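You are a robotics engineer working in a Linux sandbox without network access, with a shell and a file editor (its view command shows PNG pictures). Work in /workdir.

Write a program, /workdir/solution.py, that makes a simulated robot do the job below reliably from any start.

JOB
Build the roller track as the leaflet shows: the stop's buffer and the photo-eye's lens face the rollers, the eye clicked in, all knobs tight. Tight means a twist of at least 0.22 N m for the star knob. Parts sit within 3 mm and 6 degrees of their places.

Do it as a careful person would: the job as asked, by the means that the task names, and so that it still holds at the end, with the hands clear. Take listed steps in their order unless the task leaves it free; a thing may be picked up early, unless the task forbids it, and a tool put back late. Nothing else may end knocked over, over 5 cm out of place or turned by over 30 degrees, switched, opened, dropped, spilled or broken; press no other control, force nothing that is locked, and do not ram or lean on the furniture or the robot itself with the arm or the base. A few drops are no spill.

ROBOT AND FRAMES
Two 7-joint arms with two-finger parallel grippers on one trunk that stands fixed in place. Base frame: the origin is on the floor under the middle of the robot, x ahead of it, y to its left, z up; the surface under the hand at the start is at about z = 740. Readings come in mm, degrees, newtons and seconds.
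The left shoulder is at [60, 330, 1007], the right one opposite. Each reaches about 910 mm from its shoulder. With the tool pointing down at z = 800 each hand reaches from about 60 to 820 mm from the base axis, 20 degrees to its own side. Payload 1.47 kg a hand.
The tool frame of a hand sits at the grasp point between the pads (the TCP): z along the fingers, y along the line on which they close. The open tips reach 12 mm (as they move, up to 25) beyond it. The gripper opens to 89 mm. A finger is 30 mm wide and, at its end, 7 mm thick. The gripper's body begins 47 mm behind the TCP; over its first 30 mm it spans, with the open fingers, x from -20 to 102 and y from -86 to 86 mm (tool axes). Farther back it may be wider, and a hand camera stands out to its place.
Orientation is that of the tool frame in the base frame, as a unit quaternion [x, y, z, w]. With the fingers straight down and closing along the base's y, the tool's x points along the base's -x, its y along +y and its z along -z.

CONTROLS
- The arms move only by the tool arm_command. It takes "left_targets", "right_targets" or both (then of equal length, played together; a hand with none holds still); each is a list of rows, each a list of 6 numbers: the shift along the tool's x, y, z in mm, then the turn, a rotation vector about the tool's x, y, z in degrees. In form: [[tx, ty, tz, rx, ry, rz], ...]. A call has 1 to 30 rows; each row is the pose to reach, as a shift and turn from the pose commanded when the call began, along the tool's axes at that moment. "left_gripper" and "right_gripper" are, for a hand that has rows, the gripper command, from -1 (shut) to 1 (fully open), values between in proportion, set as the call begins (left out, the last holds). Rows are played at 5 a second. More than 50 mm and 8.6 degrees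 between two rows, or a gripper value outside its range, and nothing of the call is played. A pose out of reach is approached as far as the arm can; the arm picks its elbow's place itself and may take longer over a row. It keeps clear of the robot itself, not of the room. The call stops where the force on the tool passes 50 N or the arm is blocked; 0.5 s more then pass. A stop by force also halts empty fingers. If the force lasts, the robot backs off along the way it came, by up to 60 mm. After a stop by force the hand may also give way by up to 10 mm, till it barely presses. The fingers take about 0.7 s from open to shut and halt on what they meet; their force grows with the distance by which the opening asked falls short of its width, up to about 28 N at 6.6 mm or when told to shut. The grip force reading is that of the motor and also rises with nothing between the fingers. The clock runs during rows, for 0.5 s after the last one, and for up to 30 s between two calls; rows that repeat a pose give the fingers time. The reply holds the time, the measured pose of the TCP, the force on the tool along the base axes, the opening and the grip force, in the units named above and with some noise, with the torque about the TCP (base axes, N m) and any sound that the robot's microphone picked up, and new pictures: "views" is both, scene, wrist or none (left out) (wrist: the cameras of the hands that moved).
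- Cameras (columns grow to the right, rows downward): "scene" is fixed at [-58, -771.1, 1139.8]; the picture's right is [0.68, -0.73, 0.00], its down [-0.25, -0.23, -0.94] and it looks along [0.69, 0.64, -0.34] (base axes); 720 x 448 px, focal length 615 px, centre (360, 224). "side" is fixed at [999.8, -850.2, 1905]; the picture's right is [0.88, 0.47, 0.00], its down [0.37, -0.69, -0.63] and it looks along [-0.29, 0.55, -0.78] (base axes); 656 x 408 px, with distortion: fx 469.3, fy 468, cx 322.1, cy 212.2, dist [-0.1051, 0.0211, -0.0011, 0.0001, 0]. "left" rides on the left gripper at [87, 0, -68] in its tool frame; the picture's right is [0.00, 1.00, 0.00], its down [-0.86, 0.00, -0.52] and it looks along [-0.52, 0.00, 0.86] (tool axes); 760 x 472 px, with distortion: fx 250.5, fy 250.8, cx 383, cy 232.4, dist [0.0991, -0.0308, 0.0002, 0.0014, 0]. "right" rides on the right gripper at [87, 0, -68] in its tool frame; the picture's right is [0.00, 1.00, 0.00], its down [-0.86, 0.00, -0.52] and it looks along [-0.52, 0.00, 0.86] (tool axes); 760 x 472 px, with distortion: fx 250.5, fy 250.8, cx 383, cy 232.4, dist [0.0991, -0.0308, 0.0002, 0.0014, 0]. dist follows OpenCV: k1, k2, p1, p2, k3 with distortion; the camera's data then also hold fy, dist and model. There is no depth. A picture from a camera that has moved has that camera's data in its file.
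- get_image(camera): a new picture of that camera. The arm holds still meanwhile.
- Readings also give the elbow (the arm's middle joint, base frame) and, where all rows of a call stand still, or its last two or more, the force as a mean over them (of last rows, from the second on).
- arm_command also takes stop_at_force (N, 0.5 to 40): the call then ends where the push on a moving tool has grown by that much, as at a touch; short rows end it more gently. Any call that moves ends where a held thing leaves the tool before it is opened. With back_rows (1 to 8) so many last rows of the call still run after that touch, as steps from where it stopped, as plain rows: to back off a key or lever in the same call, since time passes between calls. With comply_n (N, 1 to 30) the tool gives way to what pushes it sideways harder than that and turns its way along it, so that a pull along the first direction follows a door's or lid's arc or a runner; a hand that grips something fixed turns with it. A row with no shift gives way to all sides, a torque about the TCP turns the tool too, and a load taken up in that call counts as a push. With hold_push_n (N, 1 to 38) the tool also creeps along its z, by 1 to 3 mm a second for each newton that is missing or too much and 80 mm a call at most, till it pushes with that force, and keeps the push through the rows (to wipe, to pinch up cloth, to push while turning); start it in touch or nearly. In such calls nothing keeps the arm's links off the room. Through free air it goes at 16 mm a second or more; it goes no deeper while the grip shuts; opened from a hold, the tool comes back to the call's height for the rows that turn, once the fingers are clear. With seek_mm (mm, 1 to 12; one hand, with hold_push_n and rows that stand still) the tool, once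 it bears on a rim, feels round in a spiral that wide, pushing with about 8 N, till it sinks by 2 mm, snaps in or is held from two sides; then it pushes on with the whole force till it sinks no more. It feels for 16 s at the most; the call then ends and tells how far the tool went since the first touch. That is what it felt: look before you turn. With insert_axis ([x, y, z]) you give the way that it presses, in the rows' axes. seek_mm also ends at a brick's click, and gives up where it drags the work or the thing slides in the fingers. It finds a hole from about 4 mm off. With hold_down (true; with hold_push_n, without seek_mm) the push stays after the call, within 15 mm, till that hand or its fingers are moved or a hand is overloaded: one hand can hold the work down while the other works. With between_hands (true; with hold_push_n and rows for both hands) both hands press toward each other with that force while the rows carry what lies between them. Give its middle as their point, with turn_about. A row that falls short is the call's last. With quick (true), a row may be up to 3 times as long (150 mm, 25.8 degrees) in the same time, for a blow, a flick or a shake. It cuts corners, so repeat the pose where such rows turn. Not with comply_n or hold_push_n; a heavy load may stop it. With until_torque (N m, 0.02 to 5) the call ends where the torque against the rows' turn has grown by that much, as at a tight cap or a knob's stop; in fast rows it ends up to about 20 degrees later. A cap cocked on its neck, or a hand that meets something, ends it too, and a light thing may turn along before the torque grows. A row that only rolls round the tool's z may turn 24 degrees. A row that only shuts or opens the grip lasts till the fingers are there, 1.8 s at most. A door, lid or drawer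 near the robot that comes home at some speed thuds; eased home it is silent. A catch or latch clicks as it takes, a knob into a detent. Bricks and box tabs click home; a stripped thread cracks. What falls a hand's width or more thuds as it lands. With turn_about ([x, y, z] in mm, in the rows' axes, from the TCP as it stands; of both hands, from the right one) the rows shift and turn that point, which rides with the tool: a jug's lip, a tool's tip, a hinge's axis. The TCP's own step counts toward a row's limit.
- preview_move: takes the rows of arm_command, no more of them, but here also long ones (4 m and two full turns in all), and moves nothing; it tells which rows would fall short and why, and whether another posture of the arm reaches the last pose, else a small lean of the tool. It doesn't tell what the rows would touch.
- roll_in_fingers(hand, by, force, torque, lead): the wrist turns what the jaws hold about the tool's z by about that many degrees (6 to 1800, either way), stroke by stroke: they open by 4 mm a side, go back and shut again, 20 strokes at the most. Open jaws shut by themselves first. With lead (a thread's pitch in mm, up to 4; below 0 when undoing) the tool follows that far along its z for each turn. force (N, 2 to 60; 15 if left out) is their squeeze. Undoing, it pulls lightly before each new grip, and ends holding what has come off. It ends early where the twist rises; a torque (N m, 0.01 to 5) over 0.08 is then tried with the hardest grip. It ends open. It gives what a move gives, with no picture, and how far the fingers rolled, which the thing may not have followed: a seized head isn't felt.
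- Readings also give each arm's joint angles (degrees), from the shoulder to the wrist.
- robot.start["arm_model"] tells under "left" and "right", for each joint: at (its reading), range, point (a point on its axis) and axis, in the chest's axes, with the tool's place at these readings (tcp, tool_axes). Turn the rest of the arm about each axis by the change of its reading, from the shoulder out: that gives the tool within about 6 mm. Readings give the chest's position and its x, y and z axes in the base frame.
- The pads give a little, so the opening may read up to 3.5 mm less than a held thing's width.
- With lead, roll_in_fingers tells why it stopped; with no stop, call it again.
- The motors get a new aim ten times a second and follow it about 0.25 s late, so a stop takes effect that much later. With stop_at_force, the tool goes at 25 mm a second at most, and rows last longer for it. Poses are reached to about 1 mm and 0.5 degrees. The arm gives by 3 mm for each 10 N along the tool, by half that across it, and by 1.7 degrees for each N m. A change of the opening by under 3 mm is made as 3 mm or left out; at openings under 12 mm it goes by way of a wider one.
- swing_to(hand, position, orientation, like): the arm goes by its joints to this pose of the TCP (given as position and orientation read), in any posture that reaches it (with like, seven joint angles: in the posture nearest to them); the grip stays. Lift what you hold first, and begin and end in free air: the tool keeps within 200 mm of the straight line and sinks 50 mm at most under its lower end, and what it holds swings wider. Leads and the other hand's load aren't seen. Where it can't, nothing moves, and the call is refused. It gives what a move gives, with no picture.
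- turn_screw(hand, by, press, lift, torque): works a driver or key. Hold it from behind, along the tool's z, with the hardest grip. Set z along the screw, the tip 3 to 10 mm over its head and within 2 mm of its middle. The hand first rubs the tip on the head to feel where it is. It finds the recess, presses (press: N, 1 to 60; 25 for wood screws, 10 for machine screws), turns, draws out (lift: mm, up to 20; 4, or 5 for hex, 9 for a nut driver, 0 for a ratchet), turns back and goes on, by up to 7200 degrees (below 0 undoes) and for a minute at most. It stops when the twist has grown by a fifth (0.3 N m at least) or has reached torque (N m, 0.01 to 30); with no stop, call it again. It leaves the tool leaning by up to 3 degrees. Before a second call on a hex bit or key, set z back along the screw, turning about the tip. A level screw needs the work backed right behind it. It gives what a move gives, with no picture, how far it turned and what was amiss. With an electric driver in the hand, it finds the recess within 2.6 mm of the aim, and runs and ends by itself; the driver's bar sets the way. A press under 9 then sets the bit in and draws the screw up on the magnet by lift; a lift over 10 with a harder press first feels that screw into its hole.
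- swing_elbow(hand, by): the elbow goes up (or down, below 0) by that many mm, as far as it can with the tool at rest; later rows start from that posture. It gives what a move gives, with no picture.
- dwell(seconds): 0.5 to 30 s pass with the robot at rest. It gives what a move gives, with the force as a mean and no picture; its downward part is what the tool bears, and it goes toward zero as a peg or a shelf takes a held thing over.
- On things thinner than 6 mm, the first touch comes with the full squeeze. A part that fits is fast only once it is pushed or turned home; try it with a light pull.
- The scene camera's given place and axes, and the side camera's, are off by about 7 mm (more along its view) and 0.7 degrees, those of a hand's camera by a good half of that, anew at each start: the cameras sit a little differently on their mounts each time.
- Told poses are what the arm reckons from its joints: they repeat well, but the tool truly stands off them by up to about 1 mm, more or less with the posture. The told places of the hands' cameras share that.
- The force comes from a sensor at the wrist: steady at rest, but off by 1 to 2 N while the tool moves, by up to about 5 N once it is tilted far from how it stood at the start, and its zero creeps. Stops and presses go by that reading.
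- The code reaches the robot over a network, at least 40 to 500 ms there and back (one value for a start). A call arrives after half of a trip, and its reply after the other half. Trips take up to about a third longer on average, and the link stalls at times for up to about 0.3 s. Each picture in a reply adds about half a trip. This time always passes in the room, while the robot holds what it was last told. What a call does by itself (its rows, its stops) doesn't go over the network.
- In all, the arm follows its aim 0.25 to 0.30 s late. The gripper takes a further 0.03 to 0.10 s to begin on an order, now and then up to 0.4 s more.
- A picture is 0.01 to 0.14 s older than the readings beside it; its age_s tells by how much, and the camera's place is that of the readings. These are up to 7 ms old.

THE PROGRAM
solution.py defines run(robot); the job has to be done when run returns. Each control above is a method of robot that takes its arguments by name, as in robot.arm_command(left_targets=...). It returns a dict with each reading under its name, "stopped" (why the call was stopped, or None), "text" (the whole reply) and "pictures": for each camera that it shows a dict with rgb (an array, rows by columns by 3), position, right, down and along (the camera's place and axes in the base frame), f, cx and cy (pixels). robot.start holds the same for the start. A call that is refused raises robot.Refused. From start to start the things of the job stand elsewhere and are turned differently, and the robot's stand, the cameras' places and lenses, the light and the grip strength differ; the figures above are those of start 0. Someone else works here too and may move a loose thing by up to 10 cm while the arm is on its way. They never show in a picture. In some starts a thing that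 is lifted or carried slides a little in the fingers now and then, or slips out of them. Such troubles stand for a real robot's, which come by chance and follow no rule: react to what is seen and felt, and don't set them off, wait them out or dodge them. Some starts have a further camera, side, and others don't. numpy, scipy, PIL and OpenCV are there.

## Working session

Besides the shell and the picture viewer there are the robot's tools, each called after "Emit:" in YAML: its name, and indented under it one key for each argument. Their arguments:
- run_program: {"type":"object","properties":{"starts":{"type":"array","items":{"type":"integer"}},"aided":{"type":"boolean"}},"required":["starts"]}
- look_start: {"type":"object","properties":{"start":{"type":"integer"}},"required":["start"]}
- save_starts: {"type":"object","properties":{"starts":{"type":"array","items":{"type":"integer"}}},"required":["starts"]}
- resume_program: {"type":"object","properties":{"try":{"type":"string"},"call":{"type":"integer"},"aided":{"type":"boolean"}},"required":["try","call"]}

Start 0 reads:
time: 0.0
left_position: [429.3, 172.8, 1017.4]
left_orientation: [-0.001, 1.0, 0.0, -0.001]
left_force: [0.0, 0.0, 0.0]
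left_wrist_torque: [0.0, 0.0, 0.0]
left_gripper_width: 88.7
left_grip_force: 0.1
left_joint angles: [39.1, -15.2, -14.4, 123.8, -3.9, 71.0, -153.5]
left_elbow: [47.0, 357.0, 1303.1]
right_position: [410.2, -215.3, 1041.2]
right_orientation: [0.001, 1.0, -0.001, -0.001]
right_force: [0.0, 0.0, 0.0]
right_wrist_torque: [0.0, 0.0, 0.0]
right_gripper_width: 88.7
right_grip_force: 0.0
right_joint angles: [78.9, -34.9, -46.8, 124.7, -25.0, 81.8, -138.2]
right_elbow: [70.9, -473.1, 1268.1]
chest position: [-0.1, 0.0, 1007.0]
chest axes: [[1.0, 0.0004, 0.0], [-0.0004, 1.0, 0.0], [0.0, 0.0, 1.0]]
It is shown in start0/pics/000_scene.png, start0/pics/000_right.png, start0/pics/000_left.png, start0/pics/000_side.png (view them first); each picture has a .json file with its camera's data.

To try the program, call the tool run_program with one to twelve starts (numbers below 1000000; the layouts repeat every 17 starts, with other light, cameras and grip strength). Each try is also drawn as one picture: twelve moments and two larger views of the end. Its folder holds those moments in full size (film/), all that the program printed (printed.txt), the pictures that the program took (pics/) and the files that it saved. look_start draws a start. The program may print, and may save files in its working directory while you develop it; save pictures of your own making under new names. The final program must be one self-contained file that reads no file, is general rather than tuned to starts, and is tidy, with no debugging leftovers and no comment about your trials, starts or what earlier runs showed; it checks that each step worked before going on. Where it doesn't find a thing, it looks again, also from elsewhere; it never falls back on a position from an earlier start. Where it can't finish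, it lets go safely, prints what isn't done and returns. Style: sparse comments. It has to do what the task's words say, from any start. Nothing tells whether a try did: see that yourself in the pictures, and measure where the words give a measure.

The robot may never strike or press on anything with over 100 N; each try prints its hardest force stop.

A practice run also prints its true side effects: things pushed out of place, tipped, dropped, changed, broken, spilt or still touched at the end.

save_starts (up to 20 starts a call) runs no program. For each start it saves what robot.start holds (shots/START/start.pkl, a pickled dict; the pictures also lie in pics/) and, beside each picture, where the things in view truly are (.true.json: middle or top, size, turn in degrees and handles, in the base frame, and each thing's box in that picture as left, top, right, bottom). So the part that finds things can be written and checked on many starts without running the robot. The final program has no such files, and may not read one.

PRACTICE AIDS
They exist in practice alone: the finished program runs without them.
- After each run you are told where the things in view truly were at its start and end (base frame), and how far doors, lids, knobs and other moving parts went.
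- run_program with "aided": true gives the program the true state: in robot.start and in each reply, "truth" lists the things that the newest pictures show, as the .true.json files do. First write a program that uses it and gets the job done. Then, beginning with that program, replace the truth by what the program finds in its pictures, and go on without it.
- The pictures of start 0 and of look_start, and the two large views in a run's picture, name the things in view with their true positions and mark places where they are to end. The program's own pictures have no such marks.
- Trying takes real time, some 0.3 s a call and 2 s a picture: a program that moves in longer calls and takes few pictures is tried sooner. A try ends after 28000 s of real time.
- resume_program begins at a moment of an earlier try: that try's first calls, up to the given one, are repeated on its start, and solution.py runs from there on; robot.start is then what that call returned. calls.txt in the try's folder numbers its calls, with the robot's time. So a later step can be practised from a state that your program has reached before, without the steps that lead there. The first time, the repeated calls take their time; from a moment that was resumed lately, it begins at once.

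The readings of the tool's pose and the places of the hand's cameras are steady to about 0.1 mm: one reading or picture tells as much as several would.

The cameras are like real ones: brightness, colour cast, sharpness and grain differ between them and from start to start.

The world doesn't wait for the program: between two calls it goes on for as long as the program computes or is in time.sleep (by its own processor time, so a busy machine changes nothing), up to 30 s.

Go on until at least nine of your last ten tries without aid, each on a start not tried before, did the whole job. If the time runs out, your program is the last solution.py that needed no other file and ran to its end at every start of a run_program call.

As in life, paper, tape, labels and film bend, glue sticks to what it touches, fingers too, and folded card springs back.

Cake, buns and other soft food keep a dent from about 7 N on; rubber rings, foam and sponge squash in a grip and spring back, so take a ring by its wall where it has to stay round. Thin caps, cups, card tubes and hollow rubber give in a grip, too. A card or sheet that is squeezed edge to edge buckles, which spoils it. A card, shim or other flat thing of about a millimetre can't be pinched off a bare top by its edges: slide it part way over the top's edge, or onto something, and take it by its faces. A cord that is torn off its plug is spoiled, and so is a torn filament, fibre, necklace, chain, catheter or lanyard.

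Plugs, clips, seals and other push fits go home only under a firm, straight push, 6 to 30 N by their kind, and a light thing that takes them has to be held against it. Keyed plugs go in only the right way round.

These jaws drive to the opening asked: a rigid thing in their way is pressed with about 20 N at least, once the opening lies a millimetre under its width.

```bash
cd /workdir; ls -laR . | head -60; nproc; free -g; python3 -c "import cv2,scipy,numpy;print(cv2.__version__,scipy.__version__,numpy.__version__)"
```

```text
.:
total 16
drwxr-xr-x  4 agent agent 4096 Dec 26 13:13 .
drwxr-xr-x 22 root  root  4096 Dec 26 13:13 ..
drwxr-xr-x  2 agent agent 4096 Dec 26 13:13 pics
drwxr-xr-x  3 agent agent 4096 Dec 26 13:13 start0

./pics:
total 8
drwxr-xr-x 2 agent agent 4096 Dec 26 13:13 .
drwxr-xr-x 4 agent agent 4096 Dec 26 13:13 ..

./start0:
total 12
drwxr-xr-x 3 agent agent 4096 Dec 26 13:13 .
drwxr-xr-x 4 agent agent 4096 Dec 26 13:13 ..
drwxr-xr-x 2 agent agent 4096 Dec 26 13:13 pics

./start0/pics:
total 1780
drwxr-xr-x 2 agent agent   4096 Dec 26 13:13 .
drwxr-xr-x 3 agent agent   4096 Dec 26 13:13 ..
-rw-r--r-- 1 agent agent    272 Jan  1  1970 000_left.json
-rw-r--r-- 1 agent agent 515709 Jan  1  1970 000_left.png
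-rw-r--r-- 1 agent agent    269 Jan  1  1970 000_right.json
-rw-r--r-- 1 agent agent 426817 Jan  1  1970 000_right.png
-rw-r--r-- 1 agent agent    196 Jan  1  1970 000_scene.json
-rw-r--r-- 1 agent agent 468436 Jan  1  1970 000_scene.png
-rw-r--r-- 1 agent agent    275 Jan  1  1970 000_side.json
-rw-r--r-- 1 agent agent 378316 Jan  1  1970 000_side.png
2
               total        used        free      shared  buff/cache   available
Mem:               3           0           3           0           0           3
Swap:              0           0           0
4.12.0 1.16.1 2.3.5
```

View /workdir/start0/pics/000_scene.png

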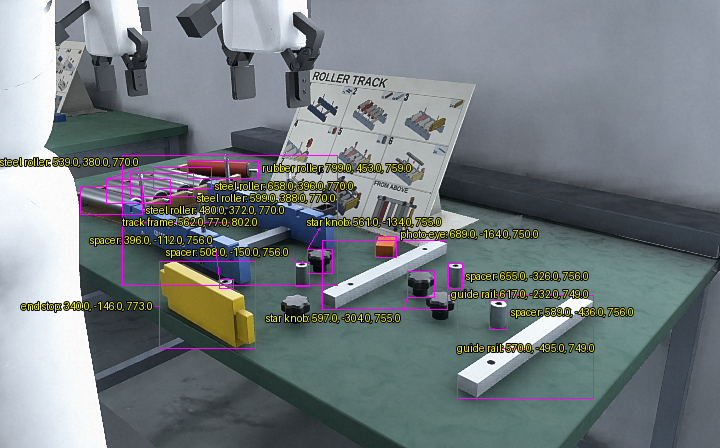

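View /workdir/start0/pics/000_right.png

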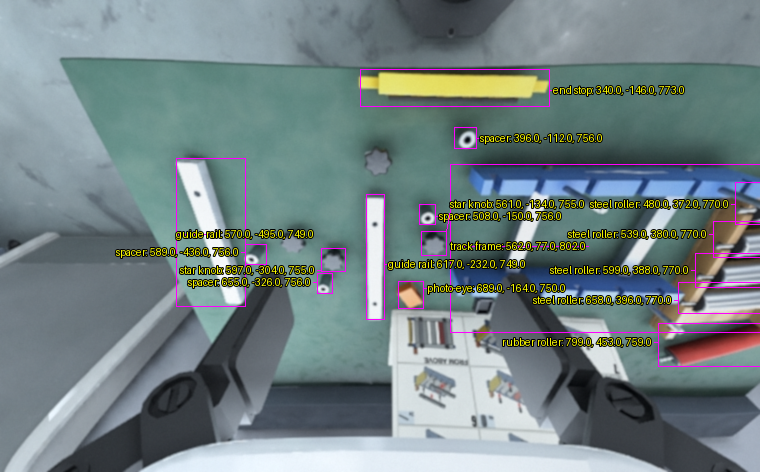

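View /workdir/start0/pics/000_left.png

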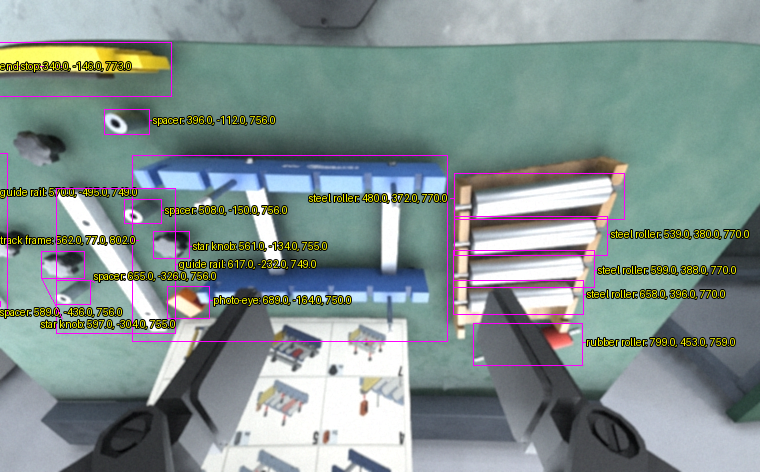

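View /workdir/start0/pics/000_side.png

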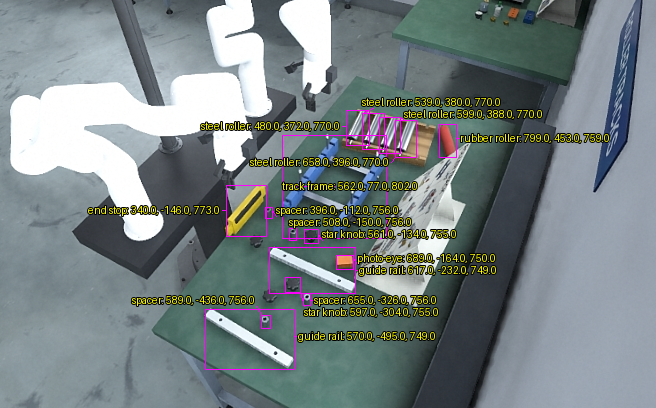

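Emit:
save_starts:
  starts: [0,1,2,3,4,5,6,7,8,9,10,11,12,13,14,15,16]

```text
shots/0: start.pkl, pics/000_scene.true.json, pics/000_right.true.json, pics/000_left.true.json, pics/000_side.true.json
shots/1: start.pkl, pics/000_scene.true.json, pics/000_right.true.json, pics/000_left.true.json, pics/000_side.true.json
shots/2: start.pkl, pics/000_scene.true.json, pics/000_right.true.json, pics/000_left.true.json, pics/000_side.true.json
shots/3: start.pkl, pics/000_scene.true.json, pics/000_right.true.json, pics/000_left.true.json, pics/000_side.true.json
shots/4: start.pkl, pics/000_scene.true.json, pics/000_right.true.json, pics/000_left.true.json, pics/000_side.true.json
shots/5: start.pkl, pics/000_scene.true.json, pics/000_right.true.json, pics/000_left.true.json, pics/000_side.true.json
shots/6: start.pkl, pics/000_scene.true.json, pics/000_right.true.json, pics/000_left.true.json, pics/000_side.true.json
shots/7: start.pkl, pics/000_scene.true.json, pics/000_right.true.json, pics/000_left.true.json, pics/000_side.true.json
shots/8: start.pkl, pics/000_scene.true.json, pics/000_right.true.json, pics/000_left.true.json, pics/000_side.true.json
shots/9: start.pkl, pics/000_scene.true.json, pics/000_right.true.json, pics/000_left.true.json, pics/000_side.true.json
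shots/10: start.pkl, pics/000_scene.true.json, pics/000_right.true.json, pics/000_left.true.json, pics/000_side.true.json
shots/11: start.pkl, pics/000_scene.true.json, pics/000_right.true.json, pics/000_left.true.json, pics/000_side.true.json
shots/12: start.pkl, pics/000_scene.true.json, pics/000_right.true.json, pics/000_left.true.json, pics/000_side.true.json
shots/13: start.pkl, pics/000_scene.true.json, pics/000_right.true.json, pics/000_left.true.json, pics/000_side.true.json
shots/14: start.pkl, pics/000_scene.true.json, pics/000_right.true.json, pics/000_left.true.json, pics/000_side.true.json
shots/15: start.pkl, pics/000_scene.true.json, pics/000_right.true.json, pics/000_left.true.json, pics/000_side.true.json
shots/16: start.pkl, pics/000_scene.true.json, pics/000_right.true.json, pics/000_left.true.json, pics/000_side.true.json
```

```bash
cd /workdir; cat start0/pics/*.json; echo; ls -R shots | head -40
```

```text
{"position": [342.1, 173.5, 1085.5], "right": [-0.0025, 1.0, -0.0002], "down": [0.8561, 0.0023, 0.5168], "along": [0.5168, 0.0011, -0.8561], "f": 250.5, "cx": 383.0, "cy": 232.4, "fy": 250.8, "dist": [0.0991, -0.0308, 0.0002, 0.0014, 0], "model": "radial", "age_s": 0.033}{"position": [323.7, -215.4, 1108.5], "right": [0.0003, 1.0, -0.0017], "down": [0.856, 0.0006, 0.517], "along": [0.517, -0.0016, -0.856], "f": 250.5, "cx": 383.0, "cy": 232.4, "fy": 250.8, "dist": [0.0991, -0.0308, 0.0002, 0.0014, 0], "model": "radial", "age_s": 0.046}{"position": [-58.0, -771.1, 1139.8], "right": [0.6806, -0.7326, 0.0], "down": [-0.247, -0.2295, -0.9415], "along": [0.6897, 0.6408, -0.3371], "f": 615.4, "cx": 360.0, "cy": 224.0, "age_s": 0.089}{"position": [999.8, -850.2, 1905.0], "right": [0.8822, 0.4709, 0.0], "down": [0.3672, -0.6878, -0.6262], "along": [-0.2949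, 0.5525, -0.7796], "f": 469.3, "cx": 322.1, "cy": 212.2, "fy": 468.0, "dist": [-0.1051, 0.0211, -0.0011, 0.0001, 0], "model": "radial", "age_s": 0.091}
shots:
0
1
10
11
12
13
14
15
16
2
3
4
5
6
7
8
9

shots/0:
pics
start.pkl

shots/0/pics:
000_left.json
000_left.png
000_left.true.json
000_right.json
000_right.png
000_right.true.json
000_scene.json
000_scene.png
000_scene.true.json
000_side.json
000_side.png
000_side.true.json

shots/1:
pics
start.pkl
```

```bash
cd /workdir; python3 -c "
import pickle,json
s=pickle.load(open('shots/0/start.pkl','rb'))
for k,v in s.items():
    if k=='pictures':
        for c,p in v.items(): print(c,{a:(b if a!='rgb' else b.shape) for a,b in p.items()})
    else: print(k,v)
"; cat shots/0/pics/000_side.true.json; echo; cat shots/0/pics/000_right.true.json; ls shots/*/pics | grep -c side.png
```

```text
stopped None
text time: 0.0
left_position: [429.3, 172.8, 1017.4]
left_orientation: [-0.001, 1.0, 0.0, -0.001]
left_force: [0.0, 0.0, 0.0]
left_wrist_torque: [0.0, 0.0, 0.0]
left_gripper_width: 88.7
left_grip_force: 0.1
left_joint angles: [39.1, -15.2, -14.4, 123.8, -3.9, 71.0, -153.5]
left_elbow: [47.0, 357.0, 1303.1]
right_position: [410.2, -215.3, 1041.2]
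right_orientation: [0.001, 1.0, -0.001, -0.001]
right_force: [0.0, 0.0, 0.0]
right_wrist_torque: [0.0, 0.0, 0.0]
right_gripper_width: 88.7
right_grip_force: 0.0
right_joint angles: [78.9, -34.9, -46.8, 124.7, -25.0, 81.8, -138.2]
right_elbow: [70.9, -473.1, 1268.1]
chest position: [-0.1, 0.0, 1007.0]
chest axes: [[1.0, 0.0004, 0.0], [-0.0004, 1.0, 0.0], [0.0, 0.0, 1.0]]
time 0.0
left_position [429.3, 172.8, 1017.4]
left_orientation [-0.001, 1.0, 0.0, -0.001]
left_force [0.0, 0.0, 0.0]
left_wrist_torque [0.0, 0.0, 0.0]
left_gripper_width 88.7
left_grip_force 0.1
left_joint angles [39.1, -15.2, -14.4, 123.8, -3.9, 71.0, -153.5]
left_elbow [47.0, 357.0, 1303.1]
right_position [410.2, -215.3, 1041.2]
right_orientation [0.001, 1.0, -0.001, -0.001]
right_force [0.0, 0.0, 0.0]
right_wrist_torque [0.0, 0.0, 0.0]
right_gripper_width 88.7
right_grip_force 0.0
right_joint angles [78.9, -34.9, -46.8, 124.7, -25.0, 81.8, -138.2]
right_elbow [70.9, -473.1, 1268.1]
chest position [-0.1, 0.0, 1007.0]
chest axes [[1.0, 0.0004, 0.0], [-0.0004, 1.0, 0.0], [0.0, 0.0, 1.0]]
scene {'position': array([ -58. , -771.1, 1139.8]), 'right': array([ 0.6806, -0.7326,  0.    ]), 'down': array([-0.247 , -0.2295, -0.9415]), 'along': array([ 0.6897,  0.6408, -0.3371]), 'f': 615.4, 'cx': 360.0, 'cy': 224.0, 'age_s': 0.089, 'rgb': (448, 720, 3)}
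right {'position': array([ 323.7, -215.4, 1108.5]), 'right': array([ 3.0e-04,  1.0e+00, -1.7e-03]), 'down': array([8.56e-01, 6.00e-04, 5.17e-01]), 'along': array([ 0.517 , -0.0016, -0.856 ]), 'f': 250.5, 'cx': 383.0, 'cy': 232.4, 'fy': 250.8, 'dist': array([ 0.0991, -0.0308,  0.0002,  0.0014,  0.    ]), 'model': 'radial', 'age_s': 0.046, 'rgb': (472, 760, 3)}
left {'position': array([ 342.1,  173.5, 1085.5]), 'right': array([-2.5e-03,  1.0e+00, -2.0e-04]), 'down': array([0.8561, 0.0023, 0.5168]), 'along': array([ 0.5168,  0.0011, -0.8561]), 'f': 250.5, 'cx': 383.0, 'cy': 232.4, 'fy': 250.8, 'dist': array([ 0.0991, -0.0308,  0.0002,  0.0014,  0.    ]), 'model': 'radial', 'age_s': 0.033, 'rgb': (472, 760, 3)}
side {'position': array([ 999.8, -850.2, 1905. ]), 'right': array([0.8822, 0.4709, 0.    ]), 'down': array([ 0.3672, -0.6878, -0.6262]), 'along': array([-0.2949,  0.5525, -0.7796]), 'f': 469.3, 'cx': 322.1, 'cy': 212.2, 'fy': 468.0, 'dist': array([-1.051e-01,  2.110e-02, -1.100e-03,  1.000e-04,  0.000e+00]), 'model': 'radial', 'age_s': 0.091, 'rgb': (408, 656, 3)}
arm_model {'left': {'at': [39.1, -15.16, -14.37, 123.84, -3.91, 70.95, -153.46], 'range': [[-175.0, 175.0], [-116.0, 118.0], [-175.0, 175.0], [-3.0, 181.0], [-175.0, 175.0], [-95.0, 178.0], [-175.0, 175.0]], 'point': [[60.0, 330.0, 0.0], [60.0, 330.0, 0.0], [0.5, 378.3, 282.8], [46.9, 357.5, 296.1], [361.5, 206.6, 257.1], [361.5, 206.6, 257.1], [429.5, 172.7, 160.1]], 'axis': [[0.0, 0.0, -1.0], [0.6307, 0.7761, 0.0], [0.2029, -0.1649, -0.9652], [0.425, 0.9029, -0.0649], [-0.8457, 0.4216, 0.3271], [0.446, 0.895, -0.0004], [0.0009, 0.0, 1.0]], 'slides': [False, False, False, False, False, False, False], 'tcp': [429.3, 172.7, 10.3], 'tool_axes': [[-1.0, -0.0009, 0.0009], [-0.0009, 1.0, 0.0], [-0.0009, 0.0, -1.0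]]}, 'right': {'at': [78.92, -34.95, -46.78, 124.66, -24.96, 81.84, -138.23], 'range': [[-175.0, 175.0], [-116.0, 118.0], [-175.0, 175.0], [-3.0, 181.0], [-175.0, 175.0], [-95.0, 178.0], [-175.0, 175.0]], 'point': [[60.0, -330.0, 0.0], [60.0, -330.0, 0.0], [27.8, -494.7, 240.2], [71.0, -473.1, 260.8], [353.5, -265.6, 281.2], [353.5, -265.6, 281.2], [410.2, -215.2, 184.0]], 'axis': [[0.0, 0.0, 1.0], [-0.9814, 0.1921, 0.0], [-0.1101, -0.5622, 0.8197], [-0.5574, 0.7177, 0.4174], [0.7395, 0.6577, -0.1435], [-0.6646, 0.7472, -0.0003], [-0.001, -0.0013, -1.0]], 'slides': [False, False, False, False, False, False, False], 'tcp': [410.0, -215.4, 34.2], 'tool_axes': [[-1.0, 0.0021, 0.001], [0.0021, 1.0, -0.0013], [-0.001, -0.0013, -1.0]]}}
{"time_s": 0.0, "things": [{"name": "track frame", "centre": [562.0, 77.0, 802.0], "size": [340.0, 247.0, 125.0], "yaw": -91.0, "tilt": 0, "foot_top_z": [740.0, 865.0], "box": [282, 135, 386, 238]}, {"name": "steel roller", "centre": [599.0, 388.0, 770.0], "size": [37.0, 198.0, 37.0], "yaw": 8.0, "tilt": 0, "foot_top_z": [751.0, 789.0], "box": [379, 117, 400, 153]}, {"name": "rubber roller", "centre": [799.0, 453.0, 759.0], "size": [37.0, 198.0, 37.0], "yaw": -150.0, "tilt": 0, "foot_top_z": [740.0, 777.0], "box": [439, 124, 456, 157]}, {"name": "steel roller", "centre": [480.0, 372.0, 770.0], "size": [37.0, 198.0, 37.0], "yaw": 8.0, "tilt": 0, "foot_top_z": [751.0, 789.0], "box": [346, 110, 369, 145]}, {"name": "steel roller", "centre": [658.0, 396.0, 770.0], "size": [37.0, 198.0, 37.0], "yaw": 8.0, "tilt": 0, "foot_top_z": [751.0, 789.0], "box": [395, 120, 416, 157]}, {"name": "steel roller", "centre": [539.0, 380.0, 770.0], "size": [37.0, 198.0, 37.0], "yaw": 8.0, "tilt": 0, "foot_top_z": [751.0, 789.0], "box": [362, 113, 384, 149]}, {"name":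 "end stop", "centre": [340.0, -146.0, 773.0], "size": [24.0, 200.0, 66.0], "yaw": 178.0, "tilt": 0, "foot_top_z": [740.0, 806.0], "box": [226, 185, 266, 236]}, {"name": "guide rail", "centre": [570.0, -495.0, 749.0], "size": [270.0, 26.0, 18.0], "yaw": -3.0, "tilt": 0, "foot_top_z": [740.0, 758.0], "box": [205, 309, 294, 369]}, {"name": "spacer", "centre": [508.0, -150.0, 756.0], "size": [20.0, 20.0, 32.0], "yaw": -97.0, "tilt": 0, "foot_top_z": [740.0, 772.0], "box": [289, 228, 296, 240]}, {"name": "spacer", "centre": [396.0, -112.0, 756.0], "size": [20.0, 20.0, 32.0], "yaw": -71.0, "tilt": 0, "foot_top_z": [740.0, 772.0], "box": [265, 207, 272, 218]}, {"name": "guide rail", "centre": [617.0, -232.0, 749.0], "size": [270.0, 26.0, 18.0], "yaw": 180.0, "tilt": 0, "foot_top_z": [740.0, 758.0], "box": [269, 247, 355, 293]}, {"name": "spacer", "centre": [589.0, -436.0, 756.0], "size": [20.0, 20.0, 32.0], "yaw": 98.0, "tilt": 0, "foot_top_z": [740.0, 772.0], "box": [261, 315, 270, 328]}, {"name": "spacer", "centre": [655.0, -326.0, 756.0], "size": [20.0, 20.0, 32.0], "yaw": 77.0, "tilt": 0, "foot_top_z": [740.0, 772.0], "box": [303, 293, 310, 305]}, {"name": "photo-eye", "centre": [689.0, -164.0, 750.0], "size": [20.0, 30.0, 46.0], "yaw": -47.0, "tilt": 90, "foot_top_z": [740.0, 760.0], "box": [336, 255, 353, 269]}, {"name": "star knob", "centre": [561.0, -134.0, 755.0], "size": [38.0, 37.0, 30.0], "yaw": 72.0, "tilt": 0, "foot_top_z": [740.0, 770.0], "box": [304, 229, 318, 243]}, {"name": "star knob", "centre": [597.0, -304.0, 755.0], "size": [38.0, 37.0, 30.0], "yaw": 97.0, "tilt": 0, "foot_top_z": [740.0, 770.0], "box": [285, 277, 300, 292]}]}
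{"time_s": 0.0, "things": [{"name": "track frame", "centre": [562.0, 77.0, 802.0], "size": [340.0, 247.0, 125.0], "yaw": -91.0, "tilt": 0, "foot_top_z": [740.0, 865.0], "box": [450, 164, 785, 332]}, {"name": "steel roller", "centre": [599.0, 388.0, 770.0], "size": [37.0, 198.0, 37.0], "yaw": 8.0, "tilt": 0, "foot_top_z": [751.0, 789.0], "box": [695, 253, 819, 287]}, {"name": "rubber roller", "centre": [799.0, 453.0, 759.0], "size": [37.0, 198.0, 37.0], "yaw": -150.0, "tilt": 0, "foot_top_z": [740.0, 777.0], "box": [658, 323, 776, 366]}, {"name": "steel roller", "centre": [480.0, 372.0, 770.0], "size": [37.0, 198.0, 37.0], "yaw": 8.0, "tilt": 0, "foot_top_z": [751.0, 789.0], "box": [735, 182, 842, 224]}, {"name": "steel roller", "centre": [658.0, 396.0, 770.0], "size": [37.0, 198.0, 37.0], "yaw": 8.0, "tilt": 0, "foot_top_z": [751.0, 789.0], "box": [678, 282, 801, 313]}, {"name": "steel roller", "centre": [539.0, 380.0, 770.0], "size": [37.0, 198.0, 37.0], "yaw": 8.0, "tilt": 0, "foot_top_z": [751.0, 789.0], "box": [713, 221, 834, 257]}, {"name": "end stop", "centre": [340.0, -146.0, 773.0], "size": [24.0, 200.0, 66.0], "yaw": 178.0, "tilt": 0, "foot_top_z": [740.0, 806.0], "box": [360, 69, 549, 106]}, {"name": "guide rail", "centre": [570.0, -495.0, 749.0], "size": [270.0, 26.0, 18.0], "yaw": -3.0, "tilt": 0, "foot_top_z": [740.0, 758.0], "box": [176, 158, 245, 306]}, {"name": "spacer", "centre": [508.0, -150.0, 756.0], "size": [20.0, 20.0, 32.0], "yaw": -97.0, "tilt": 0, "foot_top_z": [740.0, 772.0], "box": [419, 204, 435, 224]}, {"name": "spacer", "centre": [396.0, -112.0, 756.0], "size": [20.0, 20.0, 32.0], "yaw": -71.0, "tilt": 0, "foot_top_z": [740.0, 772.0], "box": [454, 127, 476, 148]}, {"name": "guide rail", "centre": [617.0, -232.0, 749.0], "size": [270.0, 26.0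, 18.0], "yaw": 180.0, "tilt": 0, "foot_top_z": [740.0, 758.0], "box": [366, 194, 384, 319]}, {"name": "spacer", "centre": [589.0, -436.0, 756.0], "size": [20.0, 20.0, 32.0], "yaw": 98.0, "tilt": 0, "foot_top_z": [740.0, 772.0], "box": [245, 244, 266, 264]}, {"name": "spacer", "centre": [655.0, -326.0, 756.0], "size": [20.0, 20.0, 32.0], "yaw": 77.0, "tilt": 0, "foot_top_z": [740.0, 772.0], "box": [317, 273, 332, 293]}, {"name": "photo-eye", "centre": [689.0, -164.0, 750.0], "size": [20.0, 30.0, 46.0], "yaw": -47.0, "tilt": 90, "foot_top_z": [740.0, 760.0], "box": [398, 281, 423, 308]}, {"name": "star knob", "centre": [561.0, -134.0, 755.0], "size": [38.0, 37.0, 30.0], "yaw": 72.0, "tilt": 0, "foot_top_z": [740.0, 770.0], "box": [421, 231, 446, 255]}, {"name": "star knob", "centre": [597.0, -304.0, 755.0], "size": [38.0, 37.0, 30.0], "yaw": 97.0, "tilt": 0, "foot_top_z": [740.0, 770.0], "box": [321, 248, 345, 271]}]}17
```

```bash
cd /workdir; mkdir -p v; python3 -c "
import cv2
im=cv2.imread('shots/0/pics/000_scene.png')
cv2.imwrite('v/a.png',cv2.resize(im[50:410,60:620],None,fx=2.5,fy=2.5,interpolation=cv2.INTER_CUBIC))
"
```

```text
(no output)
```

View /workdir/v/a.png

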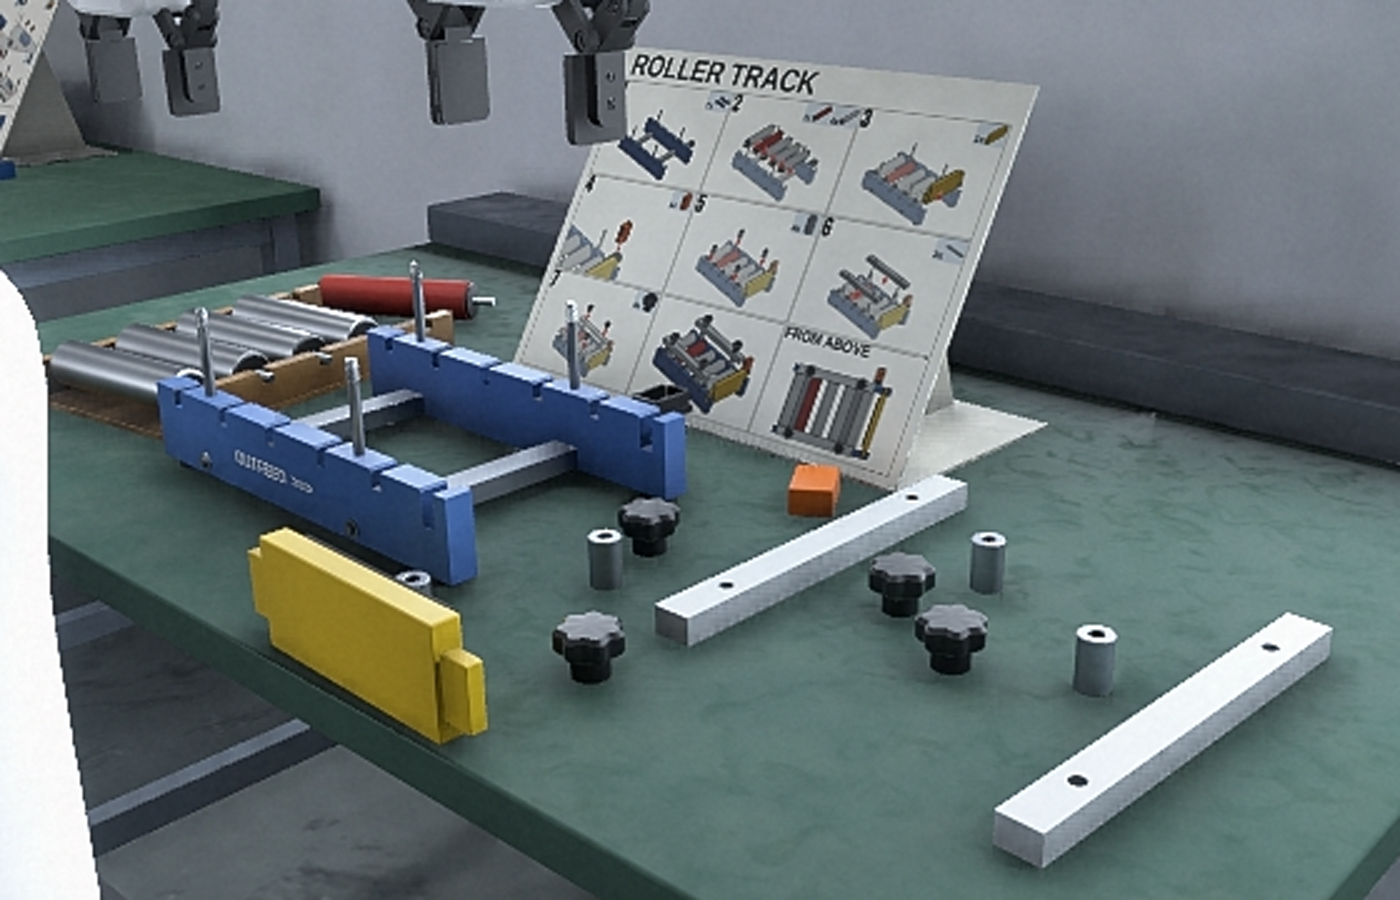

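```bash
cd /workdir; python3 -c "
import cv2,numpy as np
for k,rng in enumerate([range(1,7),range(7,13),range(13,17)]):
    ims=[cv2.imread(f'shots/{i}/pics/000_scene.png') for i in rng]
    ims=[cv2.resize(i,(720,448)) for i in ims]
    while len(ims)<6: ims.append(np.zeros_like(ims[0]))
    cv2.imwrite(f'v/m{k}.png',np.vstack([np.hstack(ims[j:j+2]) for j in (0,2,4)]))
"
python3 - <<'E'
import json,glob,pickle
for i in range(17):
    th={}
    for f in glob.glob(f'/workdir/shots/{i}/pics/*.true.json'):
        for t in json.load(open(f))['things']:
            th[(t['name'],tuple(t['centre']))]=t
    s=pickle.load(open(f'/workdir/shots/{i}/start.pkl','rb'))
    print('---',i,list(s['pictures']),s['left_position'],s['right_position'],s['chest position'],s['chest axes'][0])
    for k in sorted(th):
        t=th[k]; print('  ',t['name'],[int(x) for x in t['centre']],[int(x) for x in t['size']],t['yaw'],t['tilt']) if i<4 else None
E
```

```text
--- 0 ['scene', 'right', 'left', 'side'] [429.3, 172.8, 1017.4] [410.2, -215.3, 1041.2] [-0.1, 0.0, 1007.0] [1.0, 0.0004, 0.0]
   end stop [340, -146, 773] [24, 200, 66] 178.0 0
   guide rail [570, -495, 749] [270, 26, 18] -3.0 0
   guide rail [617, -232, 749] [270, 26, 18] 180.0 0
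   photo-eye [689, -164, 750] [20, 30, 46] -47.0 90
   rubber roller [799, 453, 759] [37, 198, 37] -150.0 0
   spacer [396, -112, 756] [20, 20, 32] -71.0 0
   spacer [508, -150, 756] [20, 20, 32] -97.0 0
   spacer [589, -436, 756] [20, 20, 32] 98.0 0
   spacer [655, -326, 756] [20, 20, 32] 77.0 0
   star knob [561, -134, 755] [38, 37, 30] 72.0 0
   star knob [597, -304, 755] [38, 37, 30] 97.0 0
   steel roller [480, 372, 770] [37, 198, 37] 8.0 0
   steel roller [539, 380, 770] [37, 198, 37] 8.0 0
   steel roller [599, 388, 770] [37, 198, 37] 8.0 0
   steel roller [658, 396, 770] [37, 198, 37] 8.0 0
   track frame [562, 77, 802] [340, 247, 125] -91.0 0
--- 1 ['scene', 'right', 'left', 'side'] [371.7, 123.2, 1103.8] [459.9, -311.8, 1012.5] [-0.1, 0.1, 1007.1] [1.0, 0.0004, 0.0]
   end stop [385, 101, 773] [24, 200, 66] 9.0 0
   guide rail [500, -164, 749] [270, 26, 18] 3.0 0
   guide rail [519, -251, 749] [270, 26, 18] 13.0 0
   photo-eye [422, -336, 750] [20, 30, 46] 7.0 90
   rubber roller [748, 419, 762] [37, 198, 37] -68.0 3
   spacer [343, -243, 756] [20, 20, 32] 59.0 0
   spacer [428, -408, 756] [20, 20, 32] 118.0 0
   spacer [685, -315, 756] [20, 20, 32] 62.0 0
   spacer [696, -200, 756] [20, 20, 32] -4.0 0
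   star knob [426, -468, 755] [38, 37, 30] 91.0 0
   star knob [624, -359, 755] [38, 37, 30] 81.0 0
   steel roller [432, 434, 770] [37, 198, 37] -11.0 0
   steel roller [491, 423, 770] [37, 198, 37] -11.0 0
   steel roller [550, 411, 770] [37, 198, 37] -11.0 0
   steel roller [609, 400, 770] [37, 198, 37] -11.0 0
   track frame [564, 64, 802] [340, 247, 125] -87.0 0
--- 2 ['scene', 'right', 'left', 'side'] [462.0, 23.2, 1071.9] [377.6, -366.5, 1095.9] [-0.1, 0.1, 1006.8] [1.0, 0.0, 0.0]
   end stop [341, 22, 773] [24, 200, 66] 178.0 0
   guide rail [502, -356, 749] [270, 26, 18] 4.0 0
   guide rail [506, -288, 749] [270, 26, 18] 1.0 0
   photo-eye [665, -571, 750] [20, 30, 46] 83.0 90
   rubber roller [808, 249, 762] [37, 198, 37] -93.0 2
   spacer [338, -219, 756] [20, 20, 32] 75.0 0
   spacer [642, -486, 756] [20, 20, 32] -7.0 0
   spacer [719, -371, 756] [20, 20, 32] 160.0 0
   spacer [742, -524, 756] [20, 20, 32] 49.0 0
   star knob [428, -467, 755] [38, 37, 30] 14.0 0
   star knob [791, -361, 755] [38, 37, 30] 166.0 0
   steel roller [397, 322, 759] [37, 198, 37] 179.0 77
   steel roller [532, 316, 770] [37, 198, 37] -4.0 0
   steel roller [591, 312, 770] [37, 198, 37] -4.0 0
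   steel roller [651, 309, 770] [37, 198, 37] -4.0 0
   track frame [509, -55, 802] [340, 247, 125] -87.0 0
--- 3 ['scene', 'right', 'left', 'side'] [385.9, 68.5, 1073.1] [393.2, -243.9, 1051.7] [0.1, -0.1, 1007.1] [1.0, 0.0004, 0.0]
   end stop [536, 77, 773] [24, 200, 66] 0.0 0
   guide rail [624, -239, 749] [270, 26, 18] 1.0 0
   guide rail [696, -316, 749] [270, 26, 18] 2.0 0
   photo-eye [501, -339, 750] [20, 30, 46] 66.0 90
   rubber roller [814, 358, 759] [37, 198, 37] 172.0 0
   spacer [518, -73, 756] [20, 20, 32] 108.0 0
   spacer [519, -461, 756] [20, 20, 32] 41.0 0
   spacer [634, -477, 756] [20, 20, 32] -115.0 0
   spacer [817, -229, 756] [20, 20, 32] 24.0 0
   star knob [440, -119, 755] [38, 37, 30] 43.0 0
   star knob [811, -425, 755] [38, 37, 30] -21.0 0
   steel roller [505, 325, 770] [37, 198, 37] 0.0 0
   steel roller [565, 325, 770] [37, 198, 37] 0.0 0
   steel roller [625, 325, 770] [37, 198, 37] 0.0 0
   steel roller [685, 325, 770] [37, 198, 37] 0.0 0
   track frame [694, 10, 802] [340, 247, 125] -91.0 0
--- 4 ['scene', 'right', 'left', 'side'] [453.1, 230.7, 1057.8] [374.7, -114.0, 1108.0] [0.1, 0.0, 1006.9] [1.0, 0.0, 0.0]
--- 5 ['scene', 'right', 'left', 'side'] [433.5, 161.0, 1045.0] [387.2, -253.3, 1091.7] [0.1, 0.0, 1006.9] [1.0, 0.0004, 0.0]
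--- 6 ['scene', 'right', 'left', 'side'] [442.3, 136.0, 1063.8] [440.0, -231.8, 1007.0] [0.1, 0.1, 1007.3] [1.0, 0.0004, 0.0]
--- 7 ['scene', 'right', 'left', 'side'] [378.6, 99.2, 1067.4] [449.2, -311.1, 1054.0] [-0.1, 0.2, 1006.9] [1.0, 0.0004, 0.0]
--- 8 ['scene', 'right', 'left', 'side'] [383.0, 80.0, 1106.5] [393.4, -243.9, 1067.9] [-0.1, -0.1, 1006.9] [1.0, 0.0004, 0.0]
--- 9 ['scene', 'right', 'left', 'side'] [427.9, 176.4, 1012.3] [392.7, -245.9, 1111.9] [-0.1, 0.1, 1007.0] [1.0, 0.0004, 0.0]
--- 10 ['scene', 'right', 'left', 'side'] [390.4, 32.6, 1091.2] [348.6, -304.0, 1107.9] [0.0, -0.2, 1007.1] [1.0, 0.0004, 0.0]
--- 11 ['scene', 'right', 'left', 'side'] [384.3, 75.5, 1056.0] [490.0, -366.7, 1012.3] [-0.1, -0.1, 1007.0] [1.0, 0.0, 0.0]
--- 12 ['scene', 'right', 'left', 'side'] [408.8, 217.1, 1081.4] [372.5, -120.8, 1077.6] [-0.1, 0.0, 1007.0] [1.0, 0.0004, 0.0]
--- 13 ['scene', 'right', 'left', 'side'] [417.6, 199.0, 1032.3] [429.8, -171.8, 1039.0] [0.1, 0.1, 1007.1] [1.0, 0.0004, 0.0]
--- 14 ['scene', 'right', 'left', 'side'] [415.8, 202.3, 1074.7] [353.0, -603.2, 1098.3] [-0.2, -0.1, 1007.1] [1.0, 0.0004, 0.0]
--- 15 ['scene', 'right', 'left', 'side'] [442.4, 136.4, 1037.3] [407.8, -218.1, 1065.3] [0.2, 0.0, 1007.0] [1.0, 0.0004, 0.0]
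--- 16 ['scene', 'right', 'left', 'side'] [387.8, 56.1, 1112.1] [474.5, -325.2, 1037.2] [-0.0, -0.0, 1007.1] [1.0, 0.0004, 0.0]
```

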